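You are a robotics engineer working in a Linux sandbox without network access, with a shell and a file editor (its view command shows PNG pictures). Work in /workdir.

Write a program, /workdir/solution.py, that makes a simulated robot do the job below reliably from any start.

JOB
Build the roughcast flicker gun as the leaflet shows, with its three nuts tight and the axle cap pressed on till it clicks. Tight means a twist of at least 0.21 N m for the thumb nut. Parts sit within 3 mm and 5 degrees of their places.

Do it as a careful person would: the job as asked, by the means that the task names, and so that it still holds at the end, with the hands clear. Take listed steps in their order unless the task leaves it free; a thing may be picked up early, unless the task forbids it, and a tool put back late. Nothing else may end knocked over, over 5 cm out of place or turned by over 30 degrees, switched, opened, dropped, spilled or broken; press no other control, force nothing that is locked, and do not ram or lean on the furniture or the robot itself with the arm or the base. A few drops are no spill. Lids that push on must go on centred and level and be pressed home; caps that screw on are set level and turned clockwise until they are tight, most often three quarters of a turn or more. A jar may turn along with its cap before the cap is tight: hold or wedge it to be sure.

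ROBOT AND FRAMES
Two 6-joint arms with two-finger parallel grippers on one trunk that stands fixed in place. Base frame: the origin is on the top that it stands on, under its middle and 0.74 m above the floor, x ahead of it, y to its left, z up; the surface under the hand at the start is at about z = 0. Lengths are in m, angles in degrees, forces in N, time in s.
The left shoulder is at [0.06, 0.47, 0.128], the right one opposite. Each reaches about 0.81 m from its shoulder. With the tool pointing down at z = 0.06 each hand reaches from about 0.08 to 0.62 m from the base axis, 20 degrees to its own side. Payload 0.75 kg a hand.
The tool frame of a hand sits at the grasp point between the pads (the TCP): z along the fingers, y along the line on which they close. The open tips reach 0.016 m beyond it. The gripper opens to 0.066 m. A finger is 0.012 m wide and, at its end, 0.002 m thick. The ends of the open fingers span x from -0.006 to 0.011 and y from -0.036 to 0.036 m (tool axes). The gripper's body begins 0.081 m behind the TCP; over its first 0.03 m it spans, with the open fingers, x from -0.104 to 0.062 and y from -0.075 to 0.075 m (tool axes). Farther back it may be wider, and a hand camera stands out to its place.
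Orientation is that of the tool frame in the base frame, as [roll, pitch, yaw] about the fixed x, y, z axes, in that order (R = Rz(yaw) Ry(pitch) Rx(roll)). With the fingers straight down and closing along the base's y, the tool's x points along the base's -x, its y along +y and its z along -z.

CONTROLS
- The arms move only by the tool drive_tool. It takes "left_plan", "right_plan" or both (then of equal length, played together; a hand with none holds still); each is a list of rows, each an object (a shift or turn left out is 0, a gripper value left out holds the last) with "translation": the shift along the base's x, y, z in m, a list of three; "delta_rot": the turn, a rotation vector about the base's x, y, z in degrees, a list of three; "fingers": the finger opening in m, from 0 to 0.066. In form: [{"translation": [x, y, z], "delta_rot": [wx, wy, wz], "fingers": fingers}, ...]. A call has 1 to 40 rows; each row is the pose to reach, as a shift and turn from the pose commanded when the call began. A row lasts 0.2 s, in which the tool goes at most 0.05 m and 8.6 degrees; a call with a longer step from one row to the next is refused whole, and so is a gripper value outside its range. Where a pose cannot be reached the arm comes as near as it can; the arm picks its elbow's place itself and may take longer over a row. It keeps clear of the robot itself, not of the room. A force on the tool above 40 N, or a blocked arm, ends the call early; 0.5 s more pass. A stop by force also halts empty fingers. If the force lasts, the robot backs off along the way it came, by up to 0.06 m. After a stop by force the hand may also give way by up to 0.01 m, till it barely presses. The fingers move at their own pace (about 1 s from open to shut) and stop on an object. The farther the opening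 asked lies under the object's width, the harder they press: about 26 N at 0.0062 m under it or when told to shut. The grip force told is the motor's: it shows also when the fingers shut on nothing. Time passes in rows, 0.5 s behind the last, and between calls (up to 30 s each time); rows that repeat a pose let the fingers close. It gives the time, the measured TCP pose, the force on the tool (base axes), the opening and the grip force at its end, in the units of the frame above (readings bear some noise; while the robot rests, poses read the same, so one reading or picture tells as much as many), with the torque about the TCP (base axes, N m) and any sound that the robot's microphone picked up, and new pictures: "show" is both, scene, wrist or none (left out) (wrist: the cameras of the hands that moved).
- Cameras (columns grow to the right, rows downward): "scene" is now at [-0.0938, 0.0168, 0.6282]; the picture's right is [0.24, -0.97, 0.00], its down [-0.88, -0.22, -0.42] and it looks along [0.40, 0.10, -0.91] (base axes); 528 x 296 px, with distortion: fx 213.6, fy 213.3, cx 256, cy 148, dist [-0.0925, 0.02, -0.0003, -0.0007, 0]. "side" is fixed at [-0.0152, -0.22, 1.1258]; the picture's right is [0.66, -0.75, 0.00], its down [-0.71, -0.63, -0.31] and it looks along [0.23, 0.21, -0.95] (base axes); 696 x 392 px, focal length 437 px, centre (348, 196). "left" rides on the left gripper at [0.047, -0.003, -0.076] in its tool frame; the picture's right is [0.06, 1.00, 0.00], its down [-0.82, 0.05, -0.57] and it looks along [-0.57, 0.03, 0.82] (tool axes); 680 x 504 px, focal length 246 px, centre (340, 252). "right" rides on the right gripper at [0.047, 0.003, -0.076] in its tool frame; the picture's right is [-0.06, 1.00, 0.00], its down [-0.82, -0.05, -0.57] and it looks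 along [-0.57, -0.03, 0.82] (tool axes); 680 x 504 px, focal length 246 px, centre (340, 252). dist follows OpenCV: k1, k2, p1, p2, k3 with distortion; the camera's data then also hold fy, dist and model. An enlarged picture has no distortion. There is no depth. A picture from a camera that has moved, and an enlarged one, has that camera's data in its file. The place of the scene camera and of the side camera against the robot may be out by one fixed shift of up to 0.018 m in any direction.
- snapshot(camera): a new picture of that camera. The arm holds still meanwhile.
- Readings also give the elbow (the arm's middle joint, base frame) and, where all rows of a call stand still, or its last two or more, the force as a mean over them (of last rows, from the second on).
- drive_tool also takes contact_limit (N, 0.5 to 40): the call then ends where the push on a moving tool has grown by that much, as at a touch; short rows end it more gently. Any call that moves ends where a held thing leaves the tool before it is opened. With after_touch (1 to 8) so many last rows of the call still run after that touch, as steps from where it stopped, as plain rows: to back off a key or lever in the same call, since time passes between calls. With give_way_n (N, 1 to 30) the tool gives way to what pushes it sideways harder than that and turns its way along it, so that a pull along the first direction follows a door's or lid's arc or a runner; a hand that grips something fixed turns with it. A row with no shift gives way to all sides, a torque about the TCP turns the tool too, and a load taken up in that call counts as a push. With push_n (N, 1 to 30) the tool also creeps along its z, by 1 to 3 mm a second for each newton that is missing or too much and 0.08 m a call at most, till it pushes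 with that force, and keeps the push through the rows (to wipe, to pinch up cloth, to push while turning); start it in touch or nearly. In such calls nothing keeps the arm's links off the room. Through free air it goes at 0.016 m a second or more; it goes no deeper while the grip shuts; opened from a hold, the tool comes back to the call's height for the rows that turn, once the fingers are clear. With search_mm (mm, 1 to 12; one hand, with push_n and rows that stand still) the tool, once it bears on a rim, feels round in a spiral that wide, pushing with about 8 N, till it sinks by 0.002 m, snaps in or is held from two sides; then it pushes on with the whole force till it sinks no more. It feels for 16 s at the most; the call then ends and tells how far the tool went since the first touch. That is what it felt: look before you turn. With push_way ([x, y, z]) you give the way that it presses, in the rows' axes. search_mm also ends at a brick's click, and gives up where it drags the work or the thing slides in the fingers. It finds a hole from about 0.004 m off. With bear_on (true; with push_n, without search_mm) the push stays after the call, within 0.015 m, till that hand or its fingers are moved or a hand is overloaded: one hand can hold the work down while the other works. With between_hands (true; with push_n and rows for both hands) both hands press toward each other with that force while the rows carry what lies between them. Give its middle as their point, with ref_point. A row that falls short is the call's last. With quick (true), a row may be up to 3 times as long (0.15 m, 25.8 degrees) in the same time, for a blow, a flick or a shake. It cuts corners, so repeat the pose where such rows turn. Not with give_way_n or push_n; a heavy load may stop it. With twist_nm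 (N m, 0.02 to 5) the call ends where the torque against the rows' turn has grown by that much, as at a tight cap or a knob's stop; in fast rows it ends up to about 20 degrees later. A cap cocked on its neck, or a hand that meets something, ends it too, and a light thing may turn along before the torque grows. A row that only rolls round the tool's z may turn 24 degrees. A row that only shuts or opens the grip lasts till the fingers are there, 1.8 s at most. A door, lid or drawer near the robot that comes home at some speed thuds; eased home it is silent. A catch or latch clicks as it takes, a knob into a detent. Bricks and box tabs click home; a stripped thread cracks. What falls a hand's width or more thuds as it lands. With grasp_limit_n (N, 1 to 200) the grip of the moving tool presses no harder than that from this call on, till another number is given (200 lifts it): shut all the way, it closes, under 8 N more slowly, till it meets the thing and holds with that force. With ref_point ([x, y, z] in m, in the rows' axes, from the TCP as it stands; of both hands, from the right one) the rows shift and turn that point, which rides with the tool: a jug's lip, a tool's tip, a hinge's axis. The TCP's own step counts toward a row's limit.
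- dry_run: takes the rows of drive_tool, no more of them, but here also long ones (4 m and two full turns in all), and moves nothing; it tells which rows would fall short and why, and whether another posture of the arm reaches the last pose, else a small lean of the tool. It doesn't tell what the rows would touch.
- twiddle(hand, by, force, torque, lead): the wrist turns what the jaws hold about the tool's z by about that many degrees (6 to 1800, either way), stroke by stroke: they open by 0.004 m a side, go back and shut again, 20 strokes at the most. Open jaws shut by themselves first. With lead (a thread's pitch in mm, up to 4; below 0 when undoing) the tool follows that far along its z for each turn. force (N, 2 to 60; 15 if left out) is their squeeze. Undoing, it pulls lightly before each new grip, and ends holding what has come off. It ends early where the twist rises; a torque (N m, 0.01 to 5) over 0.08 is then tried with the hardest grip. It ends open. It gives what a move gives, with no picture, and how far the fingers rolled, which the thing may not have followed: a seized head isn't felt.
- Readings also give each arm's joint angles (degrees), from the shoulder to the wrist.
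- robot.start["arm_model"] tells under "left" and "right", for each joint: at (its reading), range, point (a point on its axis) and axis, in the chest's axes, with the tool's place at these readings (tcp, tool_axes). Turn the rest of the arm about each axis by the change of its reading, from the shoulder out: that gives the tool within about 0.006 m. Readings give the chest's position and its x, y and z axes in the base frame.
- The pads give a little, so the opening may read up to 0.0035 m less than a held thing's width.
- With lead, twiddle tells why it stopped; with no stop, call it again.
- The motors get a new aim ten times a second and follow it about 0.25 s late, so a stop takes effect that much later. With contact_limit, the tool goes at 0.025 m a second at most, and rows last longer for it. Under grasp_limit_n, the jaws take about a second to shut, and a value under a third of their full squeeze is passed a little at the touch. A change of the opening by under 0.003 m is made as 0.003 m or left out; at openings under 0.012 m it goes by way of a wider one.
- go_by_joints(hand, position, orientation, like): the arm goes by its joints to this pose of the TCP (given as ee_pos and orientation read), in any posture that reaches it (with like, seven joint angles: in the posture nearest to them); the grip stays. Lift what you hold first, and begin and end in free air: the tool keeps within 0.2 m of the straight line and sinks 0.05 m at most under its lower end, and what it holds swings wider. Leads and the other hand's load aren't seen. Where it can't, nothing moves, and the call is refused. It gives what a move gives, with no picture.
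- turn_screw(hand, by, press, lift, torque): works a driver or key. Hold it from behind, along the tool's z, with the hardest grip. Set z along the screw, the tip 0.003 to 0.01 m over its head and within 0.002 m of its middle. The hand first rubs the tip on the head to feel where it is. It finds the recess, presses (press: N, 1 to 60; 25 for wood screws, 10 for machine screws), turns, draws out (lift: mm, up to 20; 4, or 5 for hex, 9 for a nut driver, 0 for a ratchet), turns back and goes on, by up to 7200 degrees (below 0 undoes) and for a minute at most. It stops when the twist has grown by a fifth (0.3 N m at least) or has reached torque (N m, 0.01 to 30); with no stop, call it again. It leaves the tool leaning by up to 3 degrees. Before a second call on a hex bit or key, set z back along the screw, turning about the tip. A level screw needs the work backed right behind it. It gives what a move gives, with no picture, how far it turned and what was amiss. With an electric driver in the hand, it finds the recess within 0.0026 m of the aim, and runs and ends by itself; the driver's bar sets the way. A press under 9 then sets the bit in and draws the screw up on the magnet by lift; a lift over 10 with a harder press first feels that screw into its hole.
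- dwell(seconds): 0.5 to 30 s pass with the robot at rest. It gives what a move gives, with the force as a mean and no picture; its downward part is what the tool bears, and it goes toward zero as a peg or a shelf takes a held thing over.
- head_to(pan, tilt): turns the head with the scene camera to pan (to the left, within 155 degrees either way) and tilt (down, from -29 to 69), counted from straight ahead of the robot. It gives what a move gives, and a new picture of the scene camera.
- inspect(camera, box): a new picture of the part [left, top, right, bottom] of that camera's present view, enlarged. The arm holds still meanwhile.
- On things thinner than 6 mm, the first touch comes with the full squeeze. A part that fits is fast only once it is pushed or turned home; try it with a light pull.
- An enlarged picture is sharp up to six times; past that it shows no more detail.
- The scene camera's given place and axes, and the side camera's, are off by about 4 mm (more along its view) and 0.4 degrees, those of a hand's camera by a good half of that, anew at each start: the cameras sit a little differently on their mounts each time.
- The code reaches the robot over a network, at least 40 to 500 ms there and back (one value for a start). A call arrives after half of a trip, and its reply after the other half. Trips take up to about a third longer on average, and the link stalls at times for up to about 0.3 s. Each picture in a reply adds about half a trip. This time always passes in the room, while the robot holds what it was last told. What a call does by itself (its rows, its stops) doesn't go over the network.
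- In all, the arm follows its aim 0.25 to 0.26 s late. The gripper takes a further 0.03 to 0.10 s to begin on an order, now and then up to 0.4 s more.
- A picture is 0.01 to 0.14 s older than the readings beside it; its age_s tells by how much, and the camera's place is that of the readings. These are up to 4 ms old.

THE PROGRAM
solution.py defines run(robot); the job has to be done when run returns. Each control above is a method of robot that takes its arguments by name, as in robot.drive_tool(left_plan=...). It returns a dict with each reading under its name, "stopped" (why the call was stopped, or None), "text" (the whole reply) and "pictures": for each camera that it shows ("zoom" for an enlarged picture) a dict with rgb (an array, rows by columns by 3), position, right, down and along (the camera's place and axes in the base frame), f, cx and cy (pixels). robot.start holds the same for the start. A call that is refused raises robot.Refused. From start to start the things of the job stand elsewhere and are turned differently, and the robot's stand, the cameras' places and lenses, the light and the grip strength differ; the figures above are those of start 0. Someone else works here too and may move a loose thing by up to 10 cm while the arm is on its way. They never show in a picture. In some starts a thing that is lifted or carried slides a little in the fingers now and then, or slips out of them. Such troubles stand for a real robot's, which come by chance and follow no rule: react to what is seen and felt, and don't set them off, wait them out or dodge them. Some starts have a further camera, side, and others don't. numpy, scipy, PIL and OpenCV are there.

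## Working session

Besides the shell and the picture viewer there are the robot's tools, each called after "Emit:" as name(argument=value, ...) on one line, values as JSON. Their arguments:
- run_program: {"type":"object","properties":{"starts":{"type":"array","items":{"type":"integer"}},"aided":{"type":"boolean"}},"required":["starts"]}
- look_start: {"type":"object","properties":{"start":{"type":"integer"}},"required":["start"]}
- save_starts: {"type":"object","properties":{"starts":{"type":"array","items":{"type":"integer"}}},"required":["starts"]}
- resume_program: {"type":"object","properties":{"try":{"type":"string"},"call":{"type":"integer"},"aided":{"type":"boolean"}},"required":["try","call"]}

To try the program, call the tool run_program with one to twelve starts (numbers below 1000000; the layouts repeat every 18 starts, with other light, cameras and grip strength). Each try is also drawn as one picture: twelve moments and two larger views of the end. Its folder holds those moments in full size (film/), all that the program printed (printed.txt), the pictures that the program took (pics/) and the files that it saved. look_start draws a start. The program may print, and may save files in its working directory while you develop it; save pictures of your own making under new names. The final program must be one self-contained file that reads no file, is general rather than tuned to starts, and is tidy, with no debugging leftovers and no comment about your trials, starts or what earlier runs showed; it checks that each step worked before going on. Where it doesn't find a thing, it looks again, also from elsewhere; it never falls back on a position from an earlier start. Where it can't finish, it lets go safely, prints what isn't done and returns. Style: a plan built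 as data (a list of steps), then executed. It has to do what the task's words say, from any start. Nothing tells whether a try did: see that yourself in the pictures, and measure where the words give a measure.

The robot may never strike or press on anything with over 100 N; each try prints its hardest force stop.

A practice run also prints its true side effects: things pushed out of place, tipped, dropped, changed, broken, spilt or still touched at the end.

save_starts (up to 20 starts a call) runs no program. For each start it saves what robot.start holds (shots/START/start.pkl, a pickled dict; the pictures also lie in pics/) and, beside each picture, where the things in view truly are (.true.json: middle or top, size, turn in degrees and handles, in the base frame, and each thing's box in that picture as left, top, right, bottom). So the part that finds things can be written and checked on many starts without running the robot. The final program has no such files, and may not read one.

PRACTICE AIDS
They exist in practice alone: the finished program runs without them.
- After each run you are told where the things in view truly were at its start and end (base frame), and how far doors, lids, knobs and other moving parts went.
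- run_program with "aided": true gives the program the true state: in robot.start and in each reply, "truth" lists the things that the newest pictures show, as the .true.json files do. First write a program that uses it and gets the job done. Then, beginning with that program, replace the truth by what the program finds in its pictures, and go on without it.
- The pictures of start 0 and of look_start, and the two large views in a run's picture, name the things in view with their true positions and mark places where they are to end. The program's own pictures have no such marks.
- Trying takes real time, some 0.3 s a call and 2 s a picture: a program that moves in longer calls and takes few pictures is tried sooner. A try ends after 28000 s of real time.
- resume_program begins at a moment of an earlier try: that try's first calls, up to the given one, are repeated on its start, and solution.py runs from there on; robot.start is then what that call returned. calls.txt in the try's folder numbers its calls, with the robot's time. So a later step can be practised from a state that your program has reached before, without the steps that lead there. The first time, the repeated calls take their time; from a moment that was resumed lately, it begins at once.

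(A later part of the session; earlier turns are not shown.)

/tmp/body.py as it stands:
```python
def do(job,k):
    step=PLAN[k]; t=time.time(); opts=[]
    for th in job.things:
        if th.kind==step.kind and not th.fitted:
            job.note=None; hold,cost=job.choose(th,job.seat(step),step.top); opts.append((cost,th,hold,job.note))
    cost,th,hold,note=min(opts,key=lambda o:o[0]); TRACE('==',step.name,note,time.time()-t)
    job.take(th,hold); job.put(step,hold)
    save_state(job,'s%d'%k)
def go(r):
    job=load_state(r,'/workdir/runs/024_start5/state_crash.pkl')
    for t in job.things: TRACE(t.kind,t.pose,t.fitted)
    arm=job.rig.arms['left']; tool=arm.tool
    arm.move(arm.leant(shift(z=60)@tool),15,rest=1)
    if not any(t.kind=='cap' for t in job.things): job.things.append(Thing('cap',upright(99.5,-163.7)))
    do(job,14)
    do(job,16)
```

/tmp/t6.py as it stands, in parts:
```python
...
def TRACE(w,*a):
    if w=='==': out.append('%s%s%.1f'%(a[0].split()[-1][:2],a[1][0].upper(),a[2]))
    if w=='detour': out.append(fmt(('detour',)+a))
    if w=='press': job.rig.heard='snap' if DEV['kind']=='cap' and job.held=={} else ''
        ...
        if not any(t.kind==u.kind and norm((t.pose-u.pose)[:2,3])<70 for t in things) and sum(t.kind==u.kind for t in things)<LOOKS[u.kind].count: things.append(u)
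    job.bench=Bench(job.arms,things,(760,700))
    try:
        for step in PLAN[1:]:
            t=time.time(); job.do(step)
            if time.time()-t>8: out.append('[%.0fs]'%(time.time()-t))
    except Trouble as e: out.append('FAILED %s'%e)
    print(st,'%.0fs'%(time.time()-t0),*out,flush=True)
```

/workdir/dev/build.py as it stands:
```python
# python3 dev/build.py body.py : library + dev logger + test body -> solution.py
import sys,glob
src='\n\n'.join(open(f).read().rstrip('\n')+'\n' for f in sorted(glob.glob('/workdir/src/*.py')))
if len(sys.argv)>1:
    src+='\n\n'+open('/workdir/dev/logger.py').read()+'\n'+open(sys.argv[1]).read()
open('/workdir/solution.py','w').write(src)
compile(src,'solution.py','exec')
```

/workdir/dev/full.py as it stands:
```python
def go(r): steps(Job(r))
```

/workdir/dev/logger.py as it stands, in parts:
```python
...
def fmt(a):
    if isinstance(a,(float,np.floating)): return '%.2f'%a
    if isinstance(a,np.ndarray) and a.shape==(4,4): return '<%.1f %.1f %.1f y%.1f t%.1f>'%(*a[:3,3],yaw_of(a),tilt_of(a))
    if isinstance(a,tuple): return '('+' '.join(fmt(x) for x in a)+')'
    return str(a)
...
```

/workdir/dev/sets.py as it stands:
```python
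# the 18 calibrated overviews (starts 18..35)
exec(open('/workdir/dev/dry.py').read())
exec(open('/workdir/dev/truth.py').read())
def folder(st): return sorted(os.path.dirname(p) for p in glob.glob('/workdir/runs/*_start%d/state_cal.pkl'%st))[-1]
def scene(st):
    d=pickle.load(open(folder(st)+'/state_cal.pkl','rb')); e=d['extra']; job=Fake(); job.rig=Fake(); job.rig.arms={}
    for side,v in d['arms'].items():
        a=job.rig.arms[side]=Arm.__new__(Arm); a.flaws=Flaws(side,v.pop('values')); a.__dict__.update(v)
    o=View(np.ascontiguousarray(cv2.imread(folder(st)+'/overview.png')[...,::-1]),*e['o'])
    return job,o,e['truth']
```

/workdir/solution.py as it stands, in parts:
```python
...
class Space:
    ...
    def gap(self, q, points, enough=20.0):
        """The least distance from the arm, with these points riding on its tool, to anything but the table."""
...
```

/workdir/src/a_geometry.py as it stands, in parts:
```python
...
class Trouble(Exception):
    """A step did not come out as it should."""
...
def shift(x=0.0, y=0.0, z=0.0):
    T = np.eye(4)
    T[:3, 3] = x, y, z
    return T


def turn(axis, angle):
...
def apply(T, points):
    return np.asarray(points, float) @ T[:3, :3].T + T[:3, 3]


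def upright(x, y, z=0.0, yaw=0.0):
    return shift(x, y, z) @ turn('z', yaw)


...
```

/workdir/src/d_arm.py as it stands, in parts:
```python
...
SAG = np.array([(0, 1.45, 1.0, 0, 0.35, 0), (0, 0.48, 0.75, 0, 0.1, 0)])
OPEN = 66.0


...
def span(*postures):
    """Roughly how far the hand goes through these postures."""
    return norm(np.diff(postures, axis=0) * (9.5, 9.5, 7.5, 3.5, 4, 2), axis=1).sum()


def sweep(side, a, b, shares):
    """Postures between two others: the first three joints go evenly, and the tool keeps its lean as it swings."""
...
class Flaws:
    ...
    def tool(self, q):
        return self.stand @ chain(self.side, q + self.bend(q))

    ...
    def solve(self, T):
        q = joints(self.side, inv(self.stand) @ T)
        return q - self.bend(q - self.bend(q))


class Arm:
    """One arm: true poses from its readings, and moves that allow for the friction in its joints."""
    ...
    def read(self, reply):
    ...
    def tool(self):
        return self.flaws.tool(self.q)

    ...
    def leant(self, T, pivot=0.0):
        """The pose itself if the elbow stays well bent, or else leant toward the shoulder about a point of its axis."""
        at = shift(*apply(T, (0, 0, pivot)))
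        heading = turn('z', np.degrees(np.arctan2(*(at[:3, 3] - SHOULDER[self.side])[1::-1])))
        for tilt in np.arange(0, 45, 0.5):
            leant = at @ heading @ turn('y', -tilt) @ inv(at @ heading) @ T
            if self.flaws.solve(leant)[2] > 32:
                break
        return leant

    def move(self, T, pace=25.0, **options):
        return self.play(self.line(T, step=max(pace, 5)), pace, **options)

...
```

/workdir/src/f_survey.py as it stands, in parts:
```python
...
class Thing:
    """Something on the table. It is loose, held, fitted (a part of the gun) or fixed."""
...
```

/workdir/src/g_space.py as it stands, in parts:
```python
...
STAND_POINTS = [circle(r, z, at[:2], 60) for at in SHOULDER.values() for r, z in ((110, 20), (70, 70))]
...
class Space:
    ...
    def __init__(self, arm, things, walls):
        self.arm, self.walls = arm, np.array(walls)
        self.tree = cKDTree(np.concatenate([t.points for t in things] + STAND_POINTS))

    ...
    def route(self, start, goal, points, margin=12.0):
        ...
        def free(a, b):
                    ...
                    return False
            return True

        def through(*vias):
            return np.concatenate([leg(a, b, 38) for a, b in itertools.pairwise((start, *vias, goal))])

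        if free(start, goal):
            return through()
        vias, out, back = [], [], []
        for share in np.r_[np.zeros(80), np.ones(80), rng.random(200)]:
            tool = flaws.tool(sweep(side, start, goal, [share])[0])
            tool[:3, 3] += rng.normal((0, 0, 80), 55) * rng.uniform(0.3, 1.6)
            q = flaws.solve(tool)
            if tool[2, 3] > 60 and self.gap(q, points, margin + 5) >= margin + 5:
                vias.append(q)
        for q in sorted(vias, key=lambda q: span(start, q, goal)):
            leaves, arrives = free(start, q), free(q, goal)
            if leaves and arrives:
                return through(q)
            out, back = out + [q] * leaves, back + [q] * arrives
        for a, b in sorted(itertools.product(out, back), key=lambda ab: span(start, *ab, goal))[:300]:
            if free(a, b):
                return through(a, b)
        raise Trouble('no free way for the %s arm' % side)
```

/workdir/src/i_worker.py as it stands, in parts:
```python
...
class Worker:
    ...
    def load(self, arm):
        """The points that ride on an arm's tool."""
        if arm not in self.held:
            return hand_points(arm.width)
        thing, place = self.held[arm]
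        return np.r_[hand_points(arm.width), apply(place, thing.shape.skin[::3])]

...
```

```bash
cd /workdir && cat > /tmp/t7.py <<'E'
src=open('/tmp/t6.py').read().replace("job.do(step)","getattr(job,step.action)(step)").replace("except Trouble as e:","except KeyError as e:")
exec(src)
E
timeout 500 python3 /tmp/t7.py 19 2>&1 | cut -c1-200 | tail -20; python3 - <<'E'
import pickle,numpy as np
for k,T in pickle.load(open('/tmp/things19.pkl','rb')): print(k,T[:3,3].round(),round(np.degrees(np.arctan2(T[1,0],T[0,0]))))
E
```

```text
Traceback (most recent call last):
  File "/tmp/t7.py", line 2, in <module>
    exec(src)
    ~~~~^^^^^
  File "<string>", line 19, in <module>
  File "/workdir/src/j_job.py", line 46, in stage
    self.bring(thing, PLAN[turn_of], later, hold.cost if hold else np.inf)
    ~~~~~~~~~~^^^^^^^^^^^^^^^^^^^^^^^^^^^^^^^^^^^^^^^^^^^^^^^^^^^^^^^^^^^^
  File "/workdir/src/j_job.py", line 53, in bring
    self.put_down(way[0].arm, way[1])
    ~~~~~~~~~~~~~^^^^^^^^^^^^^^^^^^^^
  File "/workdir/src/i_worker.py", line 168, in put_down
    self.travel(arm, self.carry(arm, shift(z=30) @ place))
    ~~~~~~~~~~~^^^^^^^^^^^^^^^^^^^^^^^^^^^^^^^^^^^^^^^^^^^
  File "/workdir/src/i_worker.py", line 45, in travel
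    arm.play(self.bench.space(arm).route(arm.goal, goal, self.load(arm)), 45, rest=1)
             ~~~~~~~~~~~~~~~~~~~~~~~~~~~^^^^^^^^^^^^^^^^^^^^^^^^^^^^^^^^
  File "/workdir/src/g_space.py", line 68, in route
    raise Trouble('no free way for the %s arm' % side)
Trouble: no free way for the left arm
post [0. 0. 0.] 0
leaflet [539.  -5.   0.] 0
frame [364.  35.   0.] -89
plate [425. 299.  -0.] -91
hood [ 550. -366.    0.] -94
rack [385. 460.  -0.] -90
crank [497. 110.   0.] -94
wheel [251. 351.  -0.] 76
wheel [190. -96.   0.] 75
wheel [263. 218.  -0.] -6
wheel [ 261. -242.    0.] 71
spacer [ 394. -335.    0.] 0
spacer [ 433. -234.   -0.] 0
spacer [ 128. -202.    0.] 0
shaft [320. 461.  14.] 0
handle [362. 528.   0.] 0
bar [386. 461.  14.] 0
nut [ 466. -164.   -0.] 1
nut [225.  71.  -0.] -1
nut [156. 198.   0.] -1
cap [ 126. -300.    0.] 0
```

```bash
cd /workdir && timeout 500 python3 -m cProfile -s cumtime /tmp/t6.py 18 2>&1 | cut -c1-150 | head -50
```

```text
18 132s shL0.2 whL2.3 [24s] spR2.4 [9s] whL1.3 [13s] spR1.7 whL0.3 spR1.3 whR1.3 haL0.1 baL0.2 hoR3.3 plL0.2 [8s] nuL0.3 [10s] nuL0.7 [14s] nuR0.3 crL
         20444775 function calls (20426019 primitive calls) in 132.519 seconds

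   Ordered by: cumulative time

   ncalls  tottime  percall  cumtime  percall filename:lineno(function)
    539/1    0.010    0.000  132.522  132.522 {built-in method builtins.exec}
        1    0.001    0.001  132.522  132.522 t6.py:1(<module>)
       23    0.000    0.000  131.762    5.729 j_job.py:13(do)
       17    0.001    0.000  122.986    7.234 j_job.py:156(mount)
    26503   82.009    0.003   99.941    0.004 g_space.py:18(gap)
       51    0.004    0.000   73.298    1.437 i_worker.py:41(travel)
       51    0.389    0.008   72.575    1.423 g_space.py:29(route)
       17    0.000    0.000   66.193    3.894 j_job.py:55(pick)
       17    0.002    0.000   56.747    3.338 j_job.py:139(thread)
       17    0.033    0.002   56.632    3.331 j_job.py:73(find_guide)
       30    0.228    0.008   55.369    1.846 h_grips.py:83(choose)
       17    0.021    0.001   47.583    2.799 j_job.py:57(best_hold)
      893    0.182    0.000   38.846    0.044 g_space.py:38(free)
      799    0.103    0.000   36.013    0.045 h_grips.py:115(put_room)
       17    0.002    0.000   18.609    1.095 i_worker.py:120(take)
     6359    0.939    0.000   12.943    0.002 d_arm.py:54(sweep)
   133720    3.428    0.000   12.861    0.000 d_arm.py:13(links)
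      334    0.071    0.000   11.147    0.033 h_grips.py:104(take_room)
    83469    0.093    0.000    7.851    0.000 d_arm.py:21(chain)
        1    0.000    0.000    7.811    7.811 j_job.py:39(stage)
   870373    5.082    0.000    7.496    0.000 a_geometry.py:33(turn)
    26799    0.238    0.000    6.740    0.000 d_arm.py:97(solve)
    38956    0.174    0.000    6.126    0.000 d_arm.py:91(tool)
   515842    5.041    0.000    5.041    0.000 {method 'reduce' of 'numpy.ufunc' objects}
    18023    0.451    0.000    4.981    0.000 h_grips.py:38(strain)
      959    0.021    0.000    4.909    0.005 g_space.py:34(leg)
    33158    2.438    0.000    4.865    0.000 d_arm.py:25(joints)
  1547028    3.416    0.000    4.704    0.000 _twodim_base_impl.py:176(eye)
    92554    0.831    0.000    4.130    0.000 d_arm.py:88(bend)
69001/66985    0.086    0.000    4.026    0.000 {built-in method builtins.min}
     1260    0.010    0.000    3.942    0.003 h_grips.py:111(<genexpr>)
    10432    0.040    0.000    3.681    0.000 h_grips.py:96(take_strain)
    92554    2.010    0.000    3.299    0.000 d_arm.py:40(burden)
   670033    1.026    0.000    3.287    0.000 a_geometry.py:27(shift)
      186    0.004    0.000    2.914    0.016 h_grips.py:65(space)
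      186    1.891    0.010    2.910    0.016 g_space.py:14(__init__)
    70114    0.083    0.000    2.896    0.000 {method 'max' of 'numpy.ndarray' objects}
       22    0.000    0.000    2.890    0.131 i_worker.py:47(park)
    70154    0.044    0.000    2.813    0.000 _methods.py:41(_amax)
    42221    2.625    0.000    2.650    0.000 a_geometry.py:53(apply)
   185611    1.813    0.000    2.223    0.000 shape_base.py:380(stack)
     6503    0.028    0.000    2.205    0.000 h_grips.py:100(put_strain)
    57804    1.301    0.000    2.027    0.000 _index_tricks_impl.py:344(__getitem__)
    36933    1.081    0.000    1.867    0.000 function_base.py:26(linspace)
```

```bash
cd /workdir && cat > /tmp/t8.py <<'E'
src=open('/tmp/t6.py').read().replace("job.do(step)","getattr(job,step.action)(step)").replace("except Trouble as e:","except KeyError as e:")
try: exec(src)
except Trouble as e:
    tb=e.__traceback__
    while tb.tb_next: tb=tb.tb_next
    L=tb.tb_frame.f_locals; sp=L['self']
    print(L['start'],L['goal'],[e[1] for e in L['ends']],len(L['vias']),len(L['out']),len(L['back']),len(L['points']),len(sp.tree.data))
    print(fmt(sp.arm.flaws.tool(L['start'])),fmt(sp.arm.flaws.tool(L['goal'])))
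    for h in range(0,200,20): print(h,[sp.gap(sp.arm.flaws.solve(shift(z=h)@sp.arm.flaws.tool(L[k])),L['points']) for k in('start','goal')])
    P=[apply(sp.arm.flaws.tool(q),L['points']) for q in sweep('left',L['start'],L['goal'],np.linspace(0,1,30))]
    for kw in ({},dict(balanced_tree=False),dict(balanced_tree=False,compact_nodes=False),dict(leafsize=64,balanced_tree=False,compact_nodes=False),dict(leafsize=8,balanced_tree=False,compact_nodes=False)):
        t=time.time(); tr=cKDTree(sp.tree.data,**kw); t1=time.time()
        for p in P: tr.query(p,distance_upper_bound=15)
        print(kw,t1-t,(time.time()-t1)/30)
E
timeout 500 python3 /tmp/t8.py 19 2>&1 | cut -c1-200 | tail -20
```

```text
[-38.48  50.01  40.17  -3.26  91.13   6.29] [-79.84  14.36 105.18  -3.51  61.35 -40.61] [11.0, 11.0] 186 12 155 4017 48380
<498.7 107.8 73.0 y-103.0 t180.0> <121.8 78.3 53.0 y-35.0 t180.0>
0 [np.float64(14.7656808883922), 20.0]
20 [np.float64(18.780755382824967), 20.0]
40 [20.0, 20.0]
60 [20.0, 20.0]
80 [-inf, 20.0]
100 [-inf, 20.0]
120 [-inf, 20.0]
140 [-inf, 20.0]
160 [-inf, 20.0]
180 [-inf, 20.0]
{} 0.010403633117675781 0.003663921356201172
{'balanced_tree': False} 0.009334564208984375 0.002949690818786621
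{'balanced_tree': False, 'compact_nodes': False} 0.004739999771118164 0.0009126663208007812
{'leafsize': 64, 'balanced_tree': False, 'compact_nodes': False} 0.0038275718688964844 0.0011162042617797851
{'leafsize': 8, 'balanced_tree': False, 'compact_nodes': False} 0.005910396575927734 0.0009182850519816081
```

```bash
cd /workdir && python3 - <<'E'
p='src/g_space.py'; s=open(p).read()
s=s.replace("+ STAND_POINTS))","+ STAND_POINTS), balanced_tree=False, compact_nodes=False)")
old=s[s.index("        vias, out, back = [], [], []"):]
new='''        vias, out, back = [], [], []
        for share, spread in itertools.product(np.r_[np.zeros(12), np.ones(12), rng.random(26)], (0.3, 0.5, 0.8, 1.1, 1.4, 1.8)):
            tool = flaws.tool(sweep(side, start, goal, [share])[0])
            tool[:3, 3] += rng.normal((0, 0, 90), 55) * spread
            q = flaws.solve(self.arm.leant(tool))
            if tool[2, 3] > 60 and self.gap(q, points, margin + 5) >= margin + 5:
                vias.append((q, min(tool[2, 3], 300)))
        for q, z in sorted(vias, key=lambda via: span(start, via[0], goal)):
            leaves, arrives = free(start, q), free(q, goal)
            if leaves and arrives:
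                return through(q)
            out, back = out + [(q, z)] * leaves, back + [(q, z)] * arrives
        pairs = [(span(start, a, b, goal) - 4 * min(za, zb), a, b) for (a, za), (b, zb) in itertools.product(out, back)]
        for _, a, b in sorted(pairs, key=lambda pair: pair[0])[:400]:
            if free(a, b):
                return through(a, b)
        raise Trouble('no free way for the %s arm' % side)
'''
s=s.replace(old,new); open(p,'w').write(s)
p='src/d_arm.py'; s=open(p).read()
old=s[s.index("        for tilt in np.arange(0, 45, 0.5):"):s.index("    def move(self")]
new='''        poses = at @ heading @ LEANING @ inv(at @ heading) @ T
        return poses[np.argmax(np.r_[self.flaws.solve(poses[:-1])[:, 2] > 32, True])]

'''
s=s.replace(old,new).replace("OPEN = 66.0\n","LEANING = np.array([turn('y', -tilt) for tilt in np.arange(0, 45, 0.5)])\nOPEN = 66.0\n"); open(p,'w').write(s)
E
(timeout 550 python3 /tmp/t6.py 19 20 21 22 23 24 25 26 > /tmp/o1.txt 2>&1 &  timeout 550 python3 /tmp/t6.py 27 28 29 30 31 32 33 34 35 > /tmp/o2.txt 2>&1; wait); cat /tmp/o1.txt /tmp/o2.txt | cut -c1-330
```

```text
19 68s (detour crank inf (left 2.03 <120.0 80.0 0.0 y-88.5 t0.0>)) [19s] shL0.5 whL2.3 spL2.8 whL1.2 spR1.8 whL0.1 spR1.7 whR2.2 haL0.0 baL1.4 hoR4.0 plL0.2 nuL0.0 nuL2.2 nuR0.1 crL0.2 caR2.1
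20 65s shL0.4 whL2.5 [10s] spR2.8 whL1.3 spR1.8 whR1.3 spL1.2 whR1.3 haL0.0 baL1.1 hoR3.7 plL0.3 nuL0.0 nuR1.3 nuR0.5 crL3.8 caR1.3
21 80s (detour crank inf (left 0.99 <160.0 0.0 0.0 y-39.8 t0.0>)) [19s] shL0.4 whL2.4 spR2.4 whL1.2 spR1.8 whL0.1 spR2.8 whR1.3 haL0.5 baL1.3 hoR3.2 plL0.2 nuL0.0 nuR1.3 nuR1.1 crL0.4 caR1.3
22 55s shL0.4 whL2.4 spR3.0 whL1.2 spR1.9 whR1.1 spR2.7 whR1.1 haL0.0 baL1.1 hoR3.8 plL0.2 nuL0.0 nuL1.2 nuL0.4 crR3.0 caR1.3
23 74s (detour crank inf (left 2.71 <160.0 -40.0 0.0 y-130.0 t0.0>)) [14s] shL0.4 whL2.3 spR3.5 whL1.2 spR2.5 whL1.1 spR2.0 whR2.6 [12s] haL0.0 baL1.1 hoR3.9 plL0.2 nuL0.0 nuL1.4 nuR0.6 crL0.1 caL1.3
24 83s (detour crank 6.01 (left 2.66 <200.0 -40.0 0.0 y-82.0 t0.0>)) [19s] shL0.3 whL2.3 [10s] spR2.8 whL1.1 spR1.7 whL0.1 spR1.3 whR1.0 haL0.0 baL1.0 hoR3.6 plL0.2 nuL0.0 nuL1.5 nuR1.9 crL2.1 caR1.3
Traceback (most recent call last):
  File "/tmp/t6.py", line 19, in <module>
    t=time.time(); job.do(step)
                   ~~~~~~^^^^^^
  File "/workdir/src/j_job.py", line 20, in do
    return getattr(self, step.action)(step)
           ~~~~~~~~~~~~~~~~~~~~~~~~~~^^^^^^
  File "/workdir/src/j_job.py", line 157, in mount
    hold = self.pick(step)
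  File "/workdir/src/j_job.py", line 62, in pick
    self.search(step.kind)
    ~~~~~~~~~~~^^^^^^^^^^^
  File "/workdir/src/i_worker.py", line 71, in search
    worth = np.where(self.rig.head_view(self.rig.lens).clear(spots, bodies), 0.05, 1)
                                        ^^^^^^^^^^^^^
AttributeError: 'Rig' object has no attribute 'lens'
27 77s (detour crank 5.88 (left 0.28 <160.0 -40.0 0.0 y-129.9 t0.0>)) [8s] shL0.4 whL2.3 [13s] spL2.4 whL1.2 spR6.4 whL0.1 spR5.5 whR6.4 haL1.5 [9s] baL0.2 hoL6.1 plL0.2 nuL0.0 nuL0.3 nuL0.3 crL0.1 caR6.7
28 75s shL0.3 whL2.4 spL2.1 whL1.2 spR1.7 whR0.9 spR1.2 whR1.2 haL0.5 baL1.0 hoR3.1 plL0.5 nuL0.1 nuL1.6 nuR2.7 [10s] crL0.4 caR1.4
29 88s shL0.3 whL2.4 [12s] spL2.8 whL1.2 [8s] spR5.9 whL0.2 spR5.0 whL2.0 haL5.2 [13s] baL0.1 (detour hood 8.26 (right 0.23 <200.0 -120.0 0.0 y-85.9 t0.0>)) hoL0.7 [18s] plL0.2 nuL0.0 nuL0.1 nuL0.3 crL0.7 caR6.1
30 59s shL0.4 whL2.3 [10s] spR6.8 whL1.3 spR5.9 whL0.2 spR5.1 whL2.1 haL0.1 baL0.2 hoL3.7 plL0.2 nuL0.1 nuL0.0 nuL0.1 crL1.9 caR5.9
31 96s (detour crank inf (left 2.80 <160.0 -80.0 0.0 y-127.2 t0.0>)) [13s] shL0.4 [10s] whL2.3 spR3.6 whL1.2 spR2.9 whL2.3 spR2.7 whR3.0 (detour handle 8.14 (left 7.25 <200.0 160.0 0.0 y82.8 t0.0>)) haL0.0 [23s] baL1.5 hoR4.4 plL0.2 nuL0.0 nuL1.4 nuR0.5 crL0.1 caR2.6
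32 78s (detour crank 6.66 (left 1.73 <160.0 80.0 0.0 y-137.0 t0.0>)) [12s] shL0.4 whL2.3 spR2.5 whL1.1 spR1.6 whR1.2 spR1.3 whR1.4 haL0.0 baL1.2 hoR3.6 plL0.2 nuL0.0 nuR1.5 nuR1.8 crL0.2 caR2.1
33 51s (detour crank 8.74 (left 3.47 <120.0 -40.0 0.0 y-129.1 t0.0>)) [10s] shL0.3 whL2.4 spL2.5 whL1.6 spR1.4 whR1.3 spR1.2 whR1.4 haL0.0 baL1.1 hoR3.5 plL0.2 nuL0.1 nuL1.4 nuR1.2 crL0.4 caR1.9
```

```bash
cd /workdir && python3 - <<'E'
s=open('/tmp/t6.py').read()
s=s.replace("    job.bench=Bench","""    d=pickle.load(open(folder(st)+'/state_cal.pkl','rb')); job.rig.lens=d['lens']; job.rig.head_flaw=d['head']
    Arm.overview=lambda s:None
    def survey(v,things,c):
        out.append('S'); 
        if out.count('S')==3: things.append(Thing('cap',upright(500,-300)))
    job.bench=Bench""").replace("    if w=='detour'","    if w in('detour','search')")
open('/tmp/t6.py','w').write(s)
E
(timeout 550 python3 /tmp/t6.py 25 26 > /tmp/o1.txt 2>&1 &  timeout 550 python3 /tmp/t6.py 34 35 > /tmp/o2.txt 2>&1; wait); cat /tmp/o1.txt /tmp/o2.txt | cut -c1-530; python3 dev/build.py dev/full.py
```

```text
25 66s shL0.2 whL2.3 [9s] spL2.4 whL1.3 spR1.4 whR1.0 spR0.7 whR1.0 haL0.1 baL0.3 hoR2.6 plL0.2 nuL0.8 nuR1.3 nuR3.0 crL3.4 S (detour cap left <100.0 560.0 215.0 y16.0 t170.0>) S (detour cap right <340.0 -80.0 215.0 y104.3 t170.0>) S (detour cap right <180.0 -560.0 215.0 y-86.9 t170.0>) caR0.9 [9s]
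26 70s (detour crank inf (left 3.64 <200.0 0.0 0.0 y-92.7 t0.0>)) [18s] shL0.5 whL2.4 spR3.0 whL2.1 spR1.8 whR1.3 spR4.5 whR1.4 haL0.0 baL1.6 hoR3.6 plL0.2 nuL0.1 nuL1.5 nuR0.1 crR1.5 caR1.7
34 55s shL0.4 whL2.4 spR2.6 whL1.3 spR1.6 whL0.9 spR1.6 whR1.2 haL0.0 baL1.1 (detour hood inf (right 1.42 <160.0 160.0 0.0 y133.7 t0.0>)) hoL0.8 [14s] plL0.2 nuL0.6 nuR1.4 nuR0.6 crR3.1 caR1.8
35 46s shL0.5 whL2.5 spR2.5 whL1.3 spR1.8 whR1.0 spR2.6 whR1.3 haL0.0 baL1.1 hoR3.6 plL0.2 nuL0.0 nuL1.6 nuR0.0 crL4.1 caR1.9
```

Emit:
run_program(starts=[18,19,20,21,22,23], aided=true)

```text
start 18: the program ran to its end; ended at 1349 s after 949 calls; force stops 0; side effects: none; picture: runs/029_start18/film.png
truly, at the start (base frame, m): flicker gun frame middle [0.3, 0.055, 0.085], turned -80.0 degrees; square shaft middle [0.265, 0.46, 0.092], turned -90.0 degrees; spring comb wheel middle [0.014, 0.123, 0.009], turned -3.0 degrees; nylon spacer middle [0.026, -0.197, 0.006], turned 177.0 degrees; spring comb wheel middle [0.18, 0.32, 0.009], turned -14.0 degrees; nylon spacer middle [0.353, -0.371, 0.006], turned 126.0 degrees; spring comb wheel middle [0.115, -0.074, 0.009], turned 174.0 degrees; nylon spacer middle [0.609, -0.384, 0.006], turned 81.0 degrees; spring comb wheel middle [0.219, -0.25, 0.009], turned -98.0 degrees; flicker bar middle [0.33, 0.46, 0.07], turned -90.0 degrees; wooden carrying handle middle [0.378, 0.436, 0.07], turned 104.0 degrees; curved hood middle [0.379, -0.23, 0.056], turned -90.0 degrees; upper side plate middle [0.38, 0.294, 0.013], turned -94.0 degrees; crank middle [0.439, 0.008, 0.025], turned -86.0 degrees; thumb nut middle [0.146, 0.095, 0.007], turned 65.0 degrees; thumb nut middle [0.236, -0.146, 0.007], turned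 -145.0 degrees
truly, at the end (base frame, m): flicker gun frame middle [0.297, 0.068, 0.085], turned -73.0 degrees; square shaft middle [0.295, 0.062, 0.082], turned -162.0 degrees; spring comb wheel middle [0.294, 0.063, 0.046], turned 18.0 degrees; nylon spacer middle [0.295, 0.063, 0.091], turned 60.0 degrees; spring comb wheel middle [0.295, 0.062, 0.076], turned 107.0 degrees; nylon spacer middle [0.294, 0.062, 0.061], turned 54.0 degrees; spring comb wheel middle [0.295, 0.062, 0.016], turned -163.0 degrees; nylon spacer middle [0.294, 0.062, 0.031], turned 123.0 degrees; spring comb wheel middle [0.295, 0.062, 0.106], turned -72.0 degrees; flicker bar middle [0.324, 0.01, 0.06], turned -149.0 degrees; wooden carrying handle middle [0.34, 0.165, 0.06], turned 72.0 degrees; curved hood middle [0.296, 0.051, 0.06], turned -73.0 degrees; upper side plate middle [0.297, 0.069, 0.13], turned -72.0 degrees; crank middle [0.305, 0.032, 0.167], turned -72.0 degrees; thumb nut middle [0.341, 0.166, 0.128], turned 124.0 degrees; thumb nut middle [0.249, -0.036, 0.128], turned -52.0 degrees
set on the second nut: the nut is not where it was
tighten the second nut: the fingers did not close on the nut
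tighten the second nut: the fingers did not close on the nut
tighten the second nut: the fingers did not close on the nut
crank: the fingers did not close on the crank
crank: the crank has moved
DONE
wall 1218 cpu 137 calls 949

start 19: the program ran to its end; ended at 1212 s after 778 calls; force stops 0; side effects: none; picture: runs/029_start19/film.png
truly, at the start (base frame, m): flicker gun frame middle [0.363, 0.04, 0.085], turned -88.0 degrees; square shaft middle [0.315, 0.46, 0.092], turned -90.0 degrees; spring comb wheel middle [0.258, 0.217, 0.009], turned -96.0 degrees; nylon spacer middle [0.124, -0.203, 0.006], turned 155.0 degrees; spring comb wheel middle [0.246, 0.35, 0.009], turned 165.0 degrees; nylon spacer middle [0.429, -0.234, 0.006], turned 82.0 degrees; spring comb wheel middle [0.185, -0.096, 0.009], turned -103.0 degrees; nylon spacer middle [0.39, -0.335, 0.006], turned -120.0 degrees; spring comb wheel middle [0.257, -0.243, 0.009], turned 72.0 degrees; flicker bar middle [0.38, 0.46, 0.07], turned -90.0 degrees; wooden carrying handle middle [0.356, 0.526, 0.056], turned 104.0 degrees; curved hood middle [0.543, -0.376, 0.056], turned -94.0 degrees; upper side plate middle [0.423, 0.304, 0.013], turned -90.0 degrees; crank middle [0.489, 0.078, 0.025], turned -93.0 degrees; thumb nut middle [0.151, 0.197, 0.007], turned -74.0 degrees; thumb nut middle [0.221, 0.07, 0.007], turned 148.0 degrees
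truly, at the end (base frame, m): flicker gun frame middle [0.36, 0.045, 0.085], turned -86.0 degrees; square shaft middle [0.357, 0.04, 0.082], turned -177.0 degrees; spring comb wheel middle [0.357, 0.04, 0.046], turned -87.0 degrees; nylon spacer middle [0.357, 0.04, 0.031], turned -169.0 degrees; spring comb wheel middle [0.356, 0.04, 0.076], turned 93.0 degrees; nylon spacer middle [0.357, 0.04, 0.061], turned 109.0 degrees; spring comb wheel middle [0.357, 0.04, 0.016], turned -89.0 degrees; nylon spacer middle [0.357, 0.041, 0.091], turned -88.0 degrees; spring comb wheel middle [0.356, 0.04, 0.106], turned 93.0 degrees; flicker bar middle [0.373, -0.018, 0.06], turned -162.0 degrees; wooden carrying handle middle [0.426, 0.13, 0.06], turned 25.0 degrees; curved hood middle [0.357, 0.03, 0.06], turned -86.0 degrees; upper side plate middle [0.361, 0.046, 0.13], turned -86.0 degrees; crank middle [0.117, 0.046, 0.025], turned -90.0 degrees; thumb nut middle [0.426, 0.129, 0.128], turned -15.0 degrees; thumb nut middle [0.221, 0.07, 0.007], turned 148.0 degrees
second wheel: it does not go on
third spacer: the spacer has moved
tighten the first nut: the fingers did not close on the nut
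tighten the first nut: the fingers did not close on the nut
tighten the first nut: the fingers did not close on the nut
tighten the first nut: drive_tool was refused: row 1 steps farther than a row can; nothing moved
tighten the first nut: drive_tool was refused: row 1 steps farther than a row can; nothing moved
tighten the first nut: drive_tool was refused: row 1 steps farther than a row can; nothing moved
step 15 Trouble('it failed 6 times')
wall 977 cpu 125 calls 775

start 20: the program ran to its end; ended at 1591 s after 1032 calls; force stops 0; side effects: none; picture: runs/029_start20/film.png
truly, at the start (base frame, m): flicker gun frame middle [0.342, 0.035, 0.085], turned -88.0 degrees; square shaft middle [0.315, 0.46, 0.092], turned -90.0 degrees; spring comb wheel middle [0.318, 0.218, 0.009], turned -99.0 degrees; nylon spacer middle [0.101, -0.015, 0.006], turned 160.0 degrees; spring comb wheel middle [0.184, 0.29, 0.009], turned -104.0 degrees; nylon spacer middle [0.072, -0.26, 0.006], turned 67.0 degrees; spring comb wheel middle [0.244, -0.142, 0.009], turned -93.0 degrees; nylon spacer middle [0.47, -0.435, 0.006], turned -68.0 degrees; spring comb wheel middle [0.268, -0.323, 0.009], turned -88.0 degrees; flicker bar middle [0.38, 0.46, 0.07], turned -90.0 degrees; wooden carrying handle middle [0.427, 0.54, 0.056], turned -144.0 degrees; curved hood middle [0.423, -0.281, 0.056], turned -84.0 degrees; upper side plate middle [0.558, 0.365, 0.013], turned -105.0 degrees; crank middle [0.481, 0.072, 0.025], turned -83.0 degrees; thumb nut middle [0.112, 0.144, 0.007], turned 163.0 degrees; thumb nut middle [0.12, 0.085, 0.007], turned 92.0 degrees
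truly, at the end (base frame, m): flicker gun frame middle [0.339, 0.046, 0.085], turned -83.0 degrees; square shaft middle [0.336, 0.041, 0.082], turned -173.0 degrees; spring comb wheel middle [0.336, 0.041, 0.016], turned 93.0 degrees; nylon spacer middle [0.336, 0.041, 0.091], turned 16.0 degrees; spring comb wheel middle [0.336, 0.041, 0.046], turned 97.0 degrees; nylon spacer middle [0.337, 0.041, 0.061], turned 119.0 degrees; spring comb wheel middle [0.336, 0.041, 0.076], turned -84.0 degrees; nylon spacer middle [0.336, 0.041, 0.031], turned 19.0 degrees; spring comb wheel middle [0.336, 0.041, 0.106], turned 7.0 degrees; flicker bar middle [0.355, -0.017, 0.06], turned -160.0 degrees; wooden carrying handle middle [0.401, 0.133, 0.06], turned 75.0 degrees; curved hood middle [0.336, 0.03, 0.06], turned -83.0 degrees; upper side plate middle [0.341, 0.046, 0.13], turned -84.0 degrees; crank middle [0.481, 0.072, 0.025], turned -83.0 degrees; thumb nut middle [0.409, 0.03, 0.128], turned 106.0 degrees; thumb nut middle [0.401, 0.133, 0.128], turned 165.0 degrees
first wheel: it does not go on
second wheel: it does not go on
crank: the crank has moved
crank: the fingers did not close on the crank
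crank: the fingers did not close on the crank
crank: the fingers did not close on the crank
crank: the fingers did not close on the crank
crank: the fingers did not close on the crank
step 20 Trouble('it failed 6 times')
wall 1315 cpu 178 calls 1032

start 21: the program ran to its end; ended at 2625 s after 1647 calls; force stops 0; side effects: none; picture: runs/029_start21/film.png
truly, at the start (base frame, m): flicker gun frame middle [0.342, 0.025, 0.085], turned -85.0 degrees; square shaft middle [0.315, 0.46, 0.092], turned -90.0 degrees; spring comb wheel middle [0.258, 0.214, 0.009], turned -94.0 degrees; nylon spacer middle [0.131, -0.364, 0.006], turned -49.0 degrees; spring comb wheel middle [0.226, 0.354, 0.009], turned -82.0 degrees; nylon spacer middle [0.291, -0.444, 0.006], turned -7.0 degrees; spring comb wheel middle [0.157, -0.123, 0.009], turned -13.0 degrees; nylon spacer middle [0.569, -0.319, 0.006], turned -82.0 degrees; spring comb wheel middle [0.174, -0.258, 0.009], turned 95.0 degrees; flicker bar middle [0.38, 0.46, 0.07], turned -90.0 degrees; wooden carrying handle middle [0.373, 0.503, 0.056], turned -58.0 degrees; curved hood middle [0.398, -0.268, 0.056], turned 76.0 degrees; upper side plate middle [0.439, 0.29, 0.013], turned -90.0 degrees; crank middle [0.492, 0.026, 0.025], turned -98.0 degrees; thumb nut middle [0.173, 0.082, 0.007], turned -8.0 degrees; thumb nut middle [0.163, 0.176, 0.007], turned 97.0 degrees
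truly, at the end (base frame, m): flicker gun frame middle [0.337, 0.034, 0.085], turned -79.0 degrees; square shaft middle [0.335, 0.028, 0.082], turned -169.0 degrees; spring comb wheel middle [0.335, 0.028, 0.016], turned -79.0 degrees; nylon spacer middle [0.335, 0.028, 0.061], turned 176.0 degrees; spring comb wheel middle [0.335, 0.028, 0.046], turned -169.0 degrees; nylon spacer middle [0.335, 0.028, 0.031], turned -59.0 degrees; spring comb wheel middle [0.335, 0.028, 0.076], turned 11.0 degrees; nylon spacer middle [0.335, 0.028, 0.091], turned -28.0 degrees; spring comb wheel middle [0.335, 0.029, 0.106], turned 101.0 degrees; flicker bar middle [0.358, -0.028, 0.06], turned -155.0 degrees; wooden carrying handle middle [0.391, 0.126, 0.06], turned 168.0 degrees; curved hood middle [0.335, 0.018, 0.06], turned -79.0 degrees; upper side plate middle [0.338, 0.035, 0.13], turned -79.0 degrees; crank middle [0.341, -0.003, 0.167], turned -79.0 degrees; thumb nut middle [0.408, 0.023, 0.128], turned -34.0 degrees; thumb nut middle [0.392, 0.126, 0.128], turned 22.0 degrees
first wheel: it does not go on
first wheel: it does not go on
first wheel: it does not go on
first wheel: it does not go on
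first wheel: it does not go on
second wheel: it does not go on
second wheel: it does not go on
tighten the third nut: the fingers did not close on the nut
DONE
wall 2041 cpu 222 calls 1647

start 22: the program ran to its end; ended at 1616 s after 964 calls; force stops 0; side effects: none; picture: runs/029_start22/film.png
truly, at the start (base frame, m): flicker gun frame middle [0.343, 0.041, 0.085], turned -93.0 degrees; square shaft middle [0.315, 0.46, 0.092], turned -90.0 degrees; spring comb wheel middle [0.265, 0.22, 0.009], turned -90.0 degrees; nylon spacer middle [0.284, -0.311, 0.006], turned -5.0 degrees; spring comb wheel middle [0.204, 0.359, 0.009], turned -31.0 degrees; nylon spacer middle [0.429, -0.371, 0.006], turned 31.0 degrees; spring comb wheel middle [0.245, -0.151, 0.009], turned -87.0 degrees; nylon spacer middle [0.603, -0.287, 0.006], turned -96.0 degrees; spring comb wheel middle [0.172, -0.273, 0.009], turned 86.0 degrees; flicker bar middle [0.38, 0.46, 0.07], turned -90.0 degrees; wooden carrying handle middle [0.573, 0.292, 0.056], turned 170.0 degrees; curved hood middle [0.425, -0.237, 0.056], turned -86.0 degrees; upper side plate middle [0.439, 0.29, 0.013], turned -90.0 degrees; crank middle [0.485, -0.055, 0.025], turned -95.0 degrees; thumb nut middle [0.176, 0.094, 0.007], turned 0.0 degrees; thumb nut middle [0.155, 0.037, 0.007], turned -144.0 degrees
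truly, at the end (base frame, m): flicker gun frame middle [0.343, 0.042, 0.085], turned -93.0 degrees; square shaft middle [0.339, 0.036, 0.082], turned 178.0 degrees; spring comb wheel middle [0.339, 0.036, 0.016], turned -92.0 degrees; nylon spacer middle [0.339, 0.037, 0.031], turned 49.0 degrees; spring comb wheel middle [0.34, 0.037, 0.046], turned -2.0 degrees; nylon spacer middle [0.339, 0.037, 0.061], turned -46.0 degrees; spring comb wheel middle [0.339, 0.037, 0.076], turned -92.0 degrees; nylon spacer middle [0.339, 0.037, 0.091], turned -51.0 degrees; spring comb wheel middle [0.339, 0.037, 0.106], turned 88.0 degrees; flicker bar middle [0.349, -0.023, 0.06], turned -168.0 degrees; wooden carrying handle middle [0.418, 0.118, 0.06], turned 138.0 degrees; curved hood middle [0.338, 0.027, 0.06], turned -92.0 degrees; upper side plate middle [0.344, 0.042, 0.13], turned -93.0 degrees; crank middle [0.337, 0.004, 0.167], turned -92.0 degrees; thumb nut middle [0.262, -0.04, 0.128], turned 5.0 degrees; thumb nut middle [0.418, 0.118, 0.128], turned 135.0 degrees
second wheel: the fingers did not close on the wheel
second wheel: the fingers did not close on the wheel
axle cap: there is no way to take it
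axle cap: there is no way to take it
axle cap: there is no way to take it
axle cap: there is no way to take it
axle cap: there is no way to take it
axle cap: there is no way to take it
step 21 Trouble('it failed 6 times')
wall 1632 cpu 476 calls 964

start 23: the program ran to its end; ended at 1166 s after 814 calls; force stops 0; side effects: none; picture: runs/029_start23/film.png
truly, at the start (base frame, m): flicker gun frame middle [0.357, 0.043, 0.085], turned -85.0 degrees; square shaft middle [0.315, 0.46, 0.092], turned -90.0 degrees; spring comb wheel middle [0.226, 0.229, 0.009], turned -88.0 degrees; nylon spacer middle [0.342, -0.471, 0.006], turned -41.0 degrees; spring comb wheel middle [0.097, 0.266, 0.009], turned -1.0 degrees; nylon spacer middle [0.08, -0.261, 0.006], turned -97.0 degrees; spring comb wheel middle [0.238, -0.145, 0.009], turned -99.0 degrees; nylon spacer middle [0.424, -0.358, 0.006], turned 70.0 degrees; spring comb wheel middle [0.264, -0.286, 0.009], turned -91.0 degrees; flicker bar middle [0.38, 0.46, 0.07], turned -90.0 degrees; wooden carrying handle middle [0.301, 0.353, 0.056], turned -158.0 degrees; curved hood middle [0.412, -0.161, 0.056], turned -89.0 degrees; upper side plate middle [0.428, 0.277, 0.013], turned -90.0 degrees; crank middle [0.498, 0.023, 0.025], turned -88.0 degrees; thumb nut middle [0.137, 0.169, 0.007], turned -35.0 degrees; thumb nut middle [0.194, 0.05, 0.007], turned -61.0 degrees
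truly, at the end (base frame, m): flicker gun frame middle [0.357, 0.044, 0.085], turned -85.0 degrees; square shaft middle [0.354, 0.038, 0.082], turned -176.0 degrees; spring comb wheel middle [0.353, 0.038, 0.016], turned -86.0 degrees; nylon spacer middle [0.354, 0.038, 0.091], turned -60.0 degrees; spring comb wheel middle [0.354, 0.038, 0.076], turned -86.0 degrees; nylon spacer middle [0.354, 0.038, 0.061], turned -139.0 degrees; spring comb wheel middle [0.353, 0.038, 0.046], turned -86.0 degrees; nylon spacer middle [0.353, 0.038, 0.031], turned -31.0 degrees; spring comb wheel middle [0.354, 0.038, 0.106], turned -86.0 degrees; flicker bar middle [0.371, -0.02, 0.06], turned -160.0 degrees; wooden carrying handle middle [0.422, 0.129, 0.06], turned -168.0 degrees; curved hood middle [0.353, 0.028, 0.06], turned -85.0 degrees; upper side plate middle [0.358, 0.044, 0.13], turned -85.0 degrees; crank middle [0.356, 0.006, 0.167], turned -86.0 degrees; thumb nut middle [0.422, 0.129, 0.128], turned -69.0 degrees; thumb nut middle [0.426, 0.025, 0.128], turned -33.0 degrees
bring the crank within reach: the crank is not where it was
tighten the second nut: the fingers did not close on the nut
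tighten the second nut: the fingers did not close on the nut
DONE
wall 1050 cpu 125 calls 814
```

```bash
cd /workdir; ls -d runs/029*; for d in runs/029*; do echo $d; grep -E "TROUBLE|Error" $d/trace.txt | cut -c1-160; tail -1 $d/trace.txt | cut -c1-200; done
```

```text
runs/029_start18
runs/029_start19
runs/029_start20
runs/029_start21
runs/029_start22
runs/029_start23
runs/029_start18
507 775s TROUBLE set on the second nut the nut is not where it was
596 891s TROUBLE tighten the second nut the fingers did not close on the nut
686 1000s TROUBLE tighten the second nut the fingers did not close on the nut
713 1025s TROUBLE tighten the second nut the fingers did not close on the nut
854 1230s TROUBLE crank the fingers did not close on the crank
871 1249s TROUBLE crank the crank has moved
949 1349s STATE s23 949
runs/029_start19
235 441s TROUBLE second wheel it does not go on
334 591s TROUBLE third spacer the spacer has moved
660 1082s TROUBLE tighten the first nut the fingers did not close on the nut
688 1126s TROUBLE tighten the first nut the fingers did not close on the nut
714 1156s TROUBLE tighten the first nut the fingers did not close on the nut
734 1176s TROUBLE tighten the first nut drive_tool was refused: row 1 steps farther than a row can; nothing moved
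754 1193s TROUBLE tighten the first nut drive_tool was refused: row 1 steps farther than a row can; nothing moved
775 1212s TROUBLE tighten the first nut drive_tool was refused: row 1 steps farther than a row can; nothing moved
775 1212s STATE crash 775
runs/029_start20
165 295s TROUBLE first wheel it does not go on
319 537s TROUBLE second wheel it does not go on
922 1488s TROUBLE crank the crank has moved
944 1509s TROUBLE crank the fingers did not close on the crank
966 1530s TROUBLE crank the fingers did not close on the crank
988 1551s TROUBLE crank the fingers did not close on the crank
1010 1572s TROUBLE crank the fingers did not close on the crank
1032 1591s TROUBLE crank the fingers did not close on the crank
1032 1591s STATE crash 1032
runs/029_start21
204 375s TROUBLE first wheel it does not go on
306 537s TROUBLE first wheel it does not go on
401 685s TROUBLE first wheel it does not go on
499 840s TROUBLE first wheel it does not go on
595 993s TROUBLE first wheel it does not go on
741 1231s TROUBLE second wheel it does not go on
837 1382s TROUBLE second wheel it does not go on
1509 2418s TROUBLE tighten the third nut the fingers did not close on the nut
1647 2625s STATE s23 1647
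runs/029_start22
195 345s TROUBLE second wheel the fingers did not close on the wheel
217 371s TROUBLE second wheel the fingers did not close on the wheel
907 1437s TROUBLE axle cap there is no way to take it
920 1474s TROUBLE axle cap there is no way to take it
931 1474s TROUBLE axle cap there is no way to take it
942 1474s TROUBLE axle cap there is no way to take it
953 1474s TROUBLE axle cap there is no way to take it
964 1474s TROUBLE axle cap there is no way to take it
964 1474s STATE crash 964
runs/029_start23
71 137s TROUBLE bring the crank within reach the crank is not where it was
533 790s TROUBLE tighten the second nut the fingers did not close on the nut
582 858s TROUBLE tighten the second nut the fingers did not close on the nut
814 1166s STATE s23 814
```

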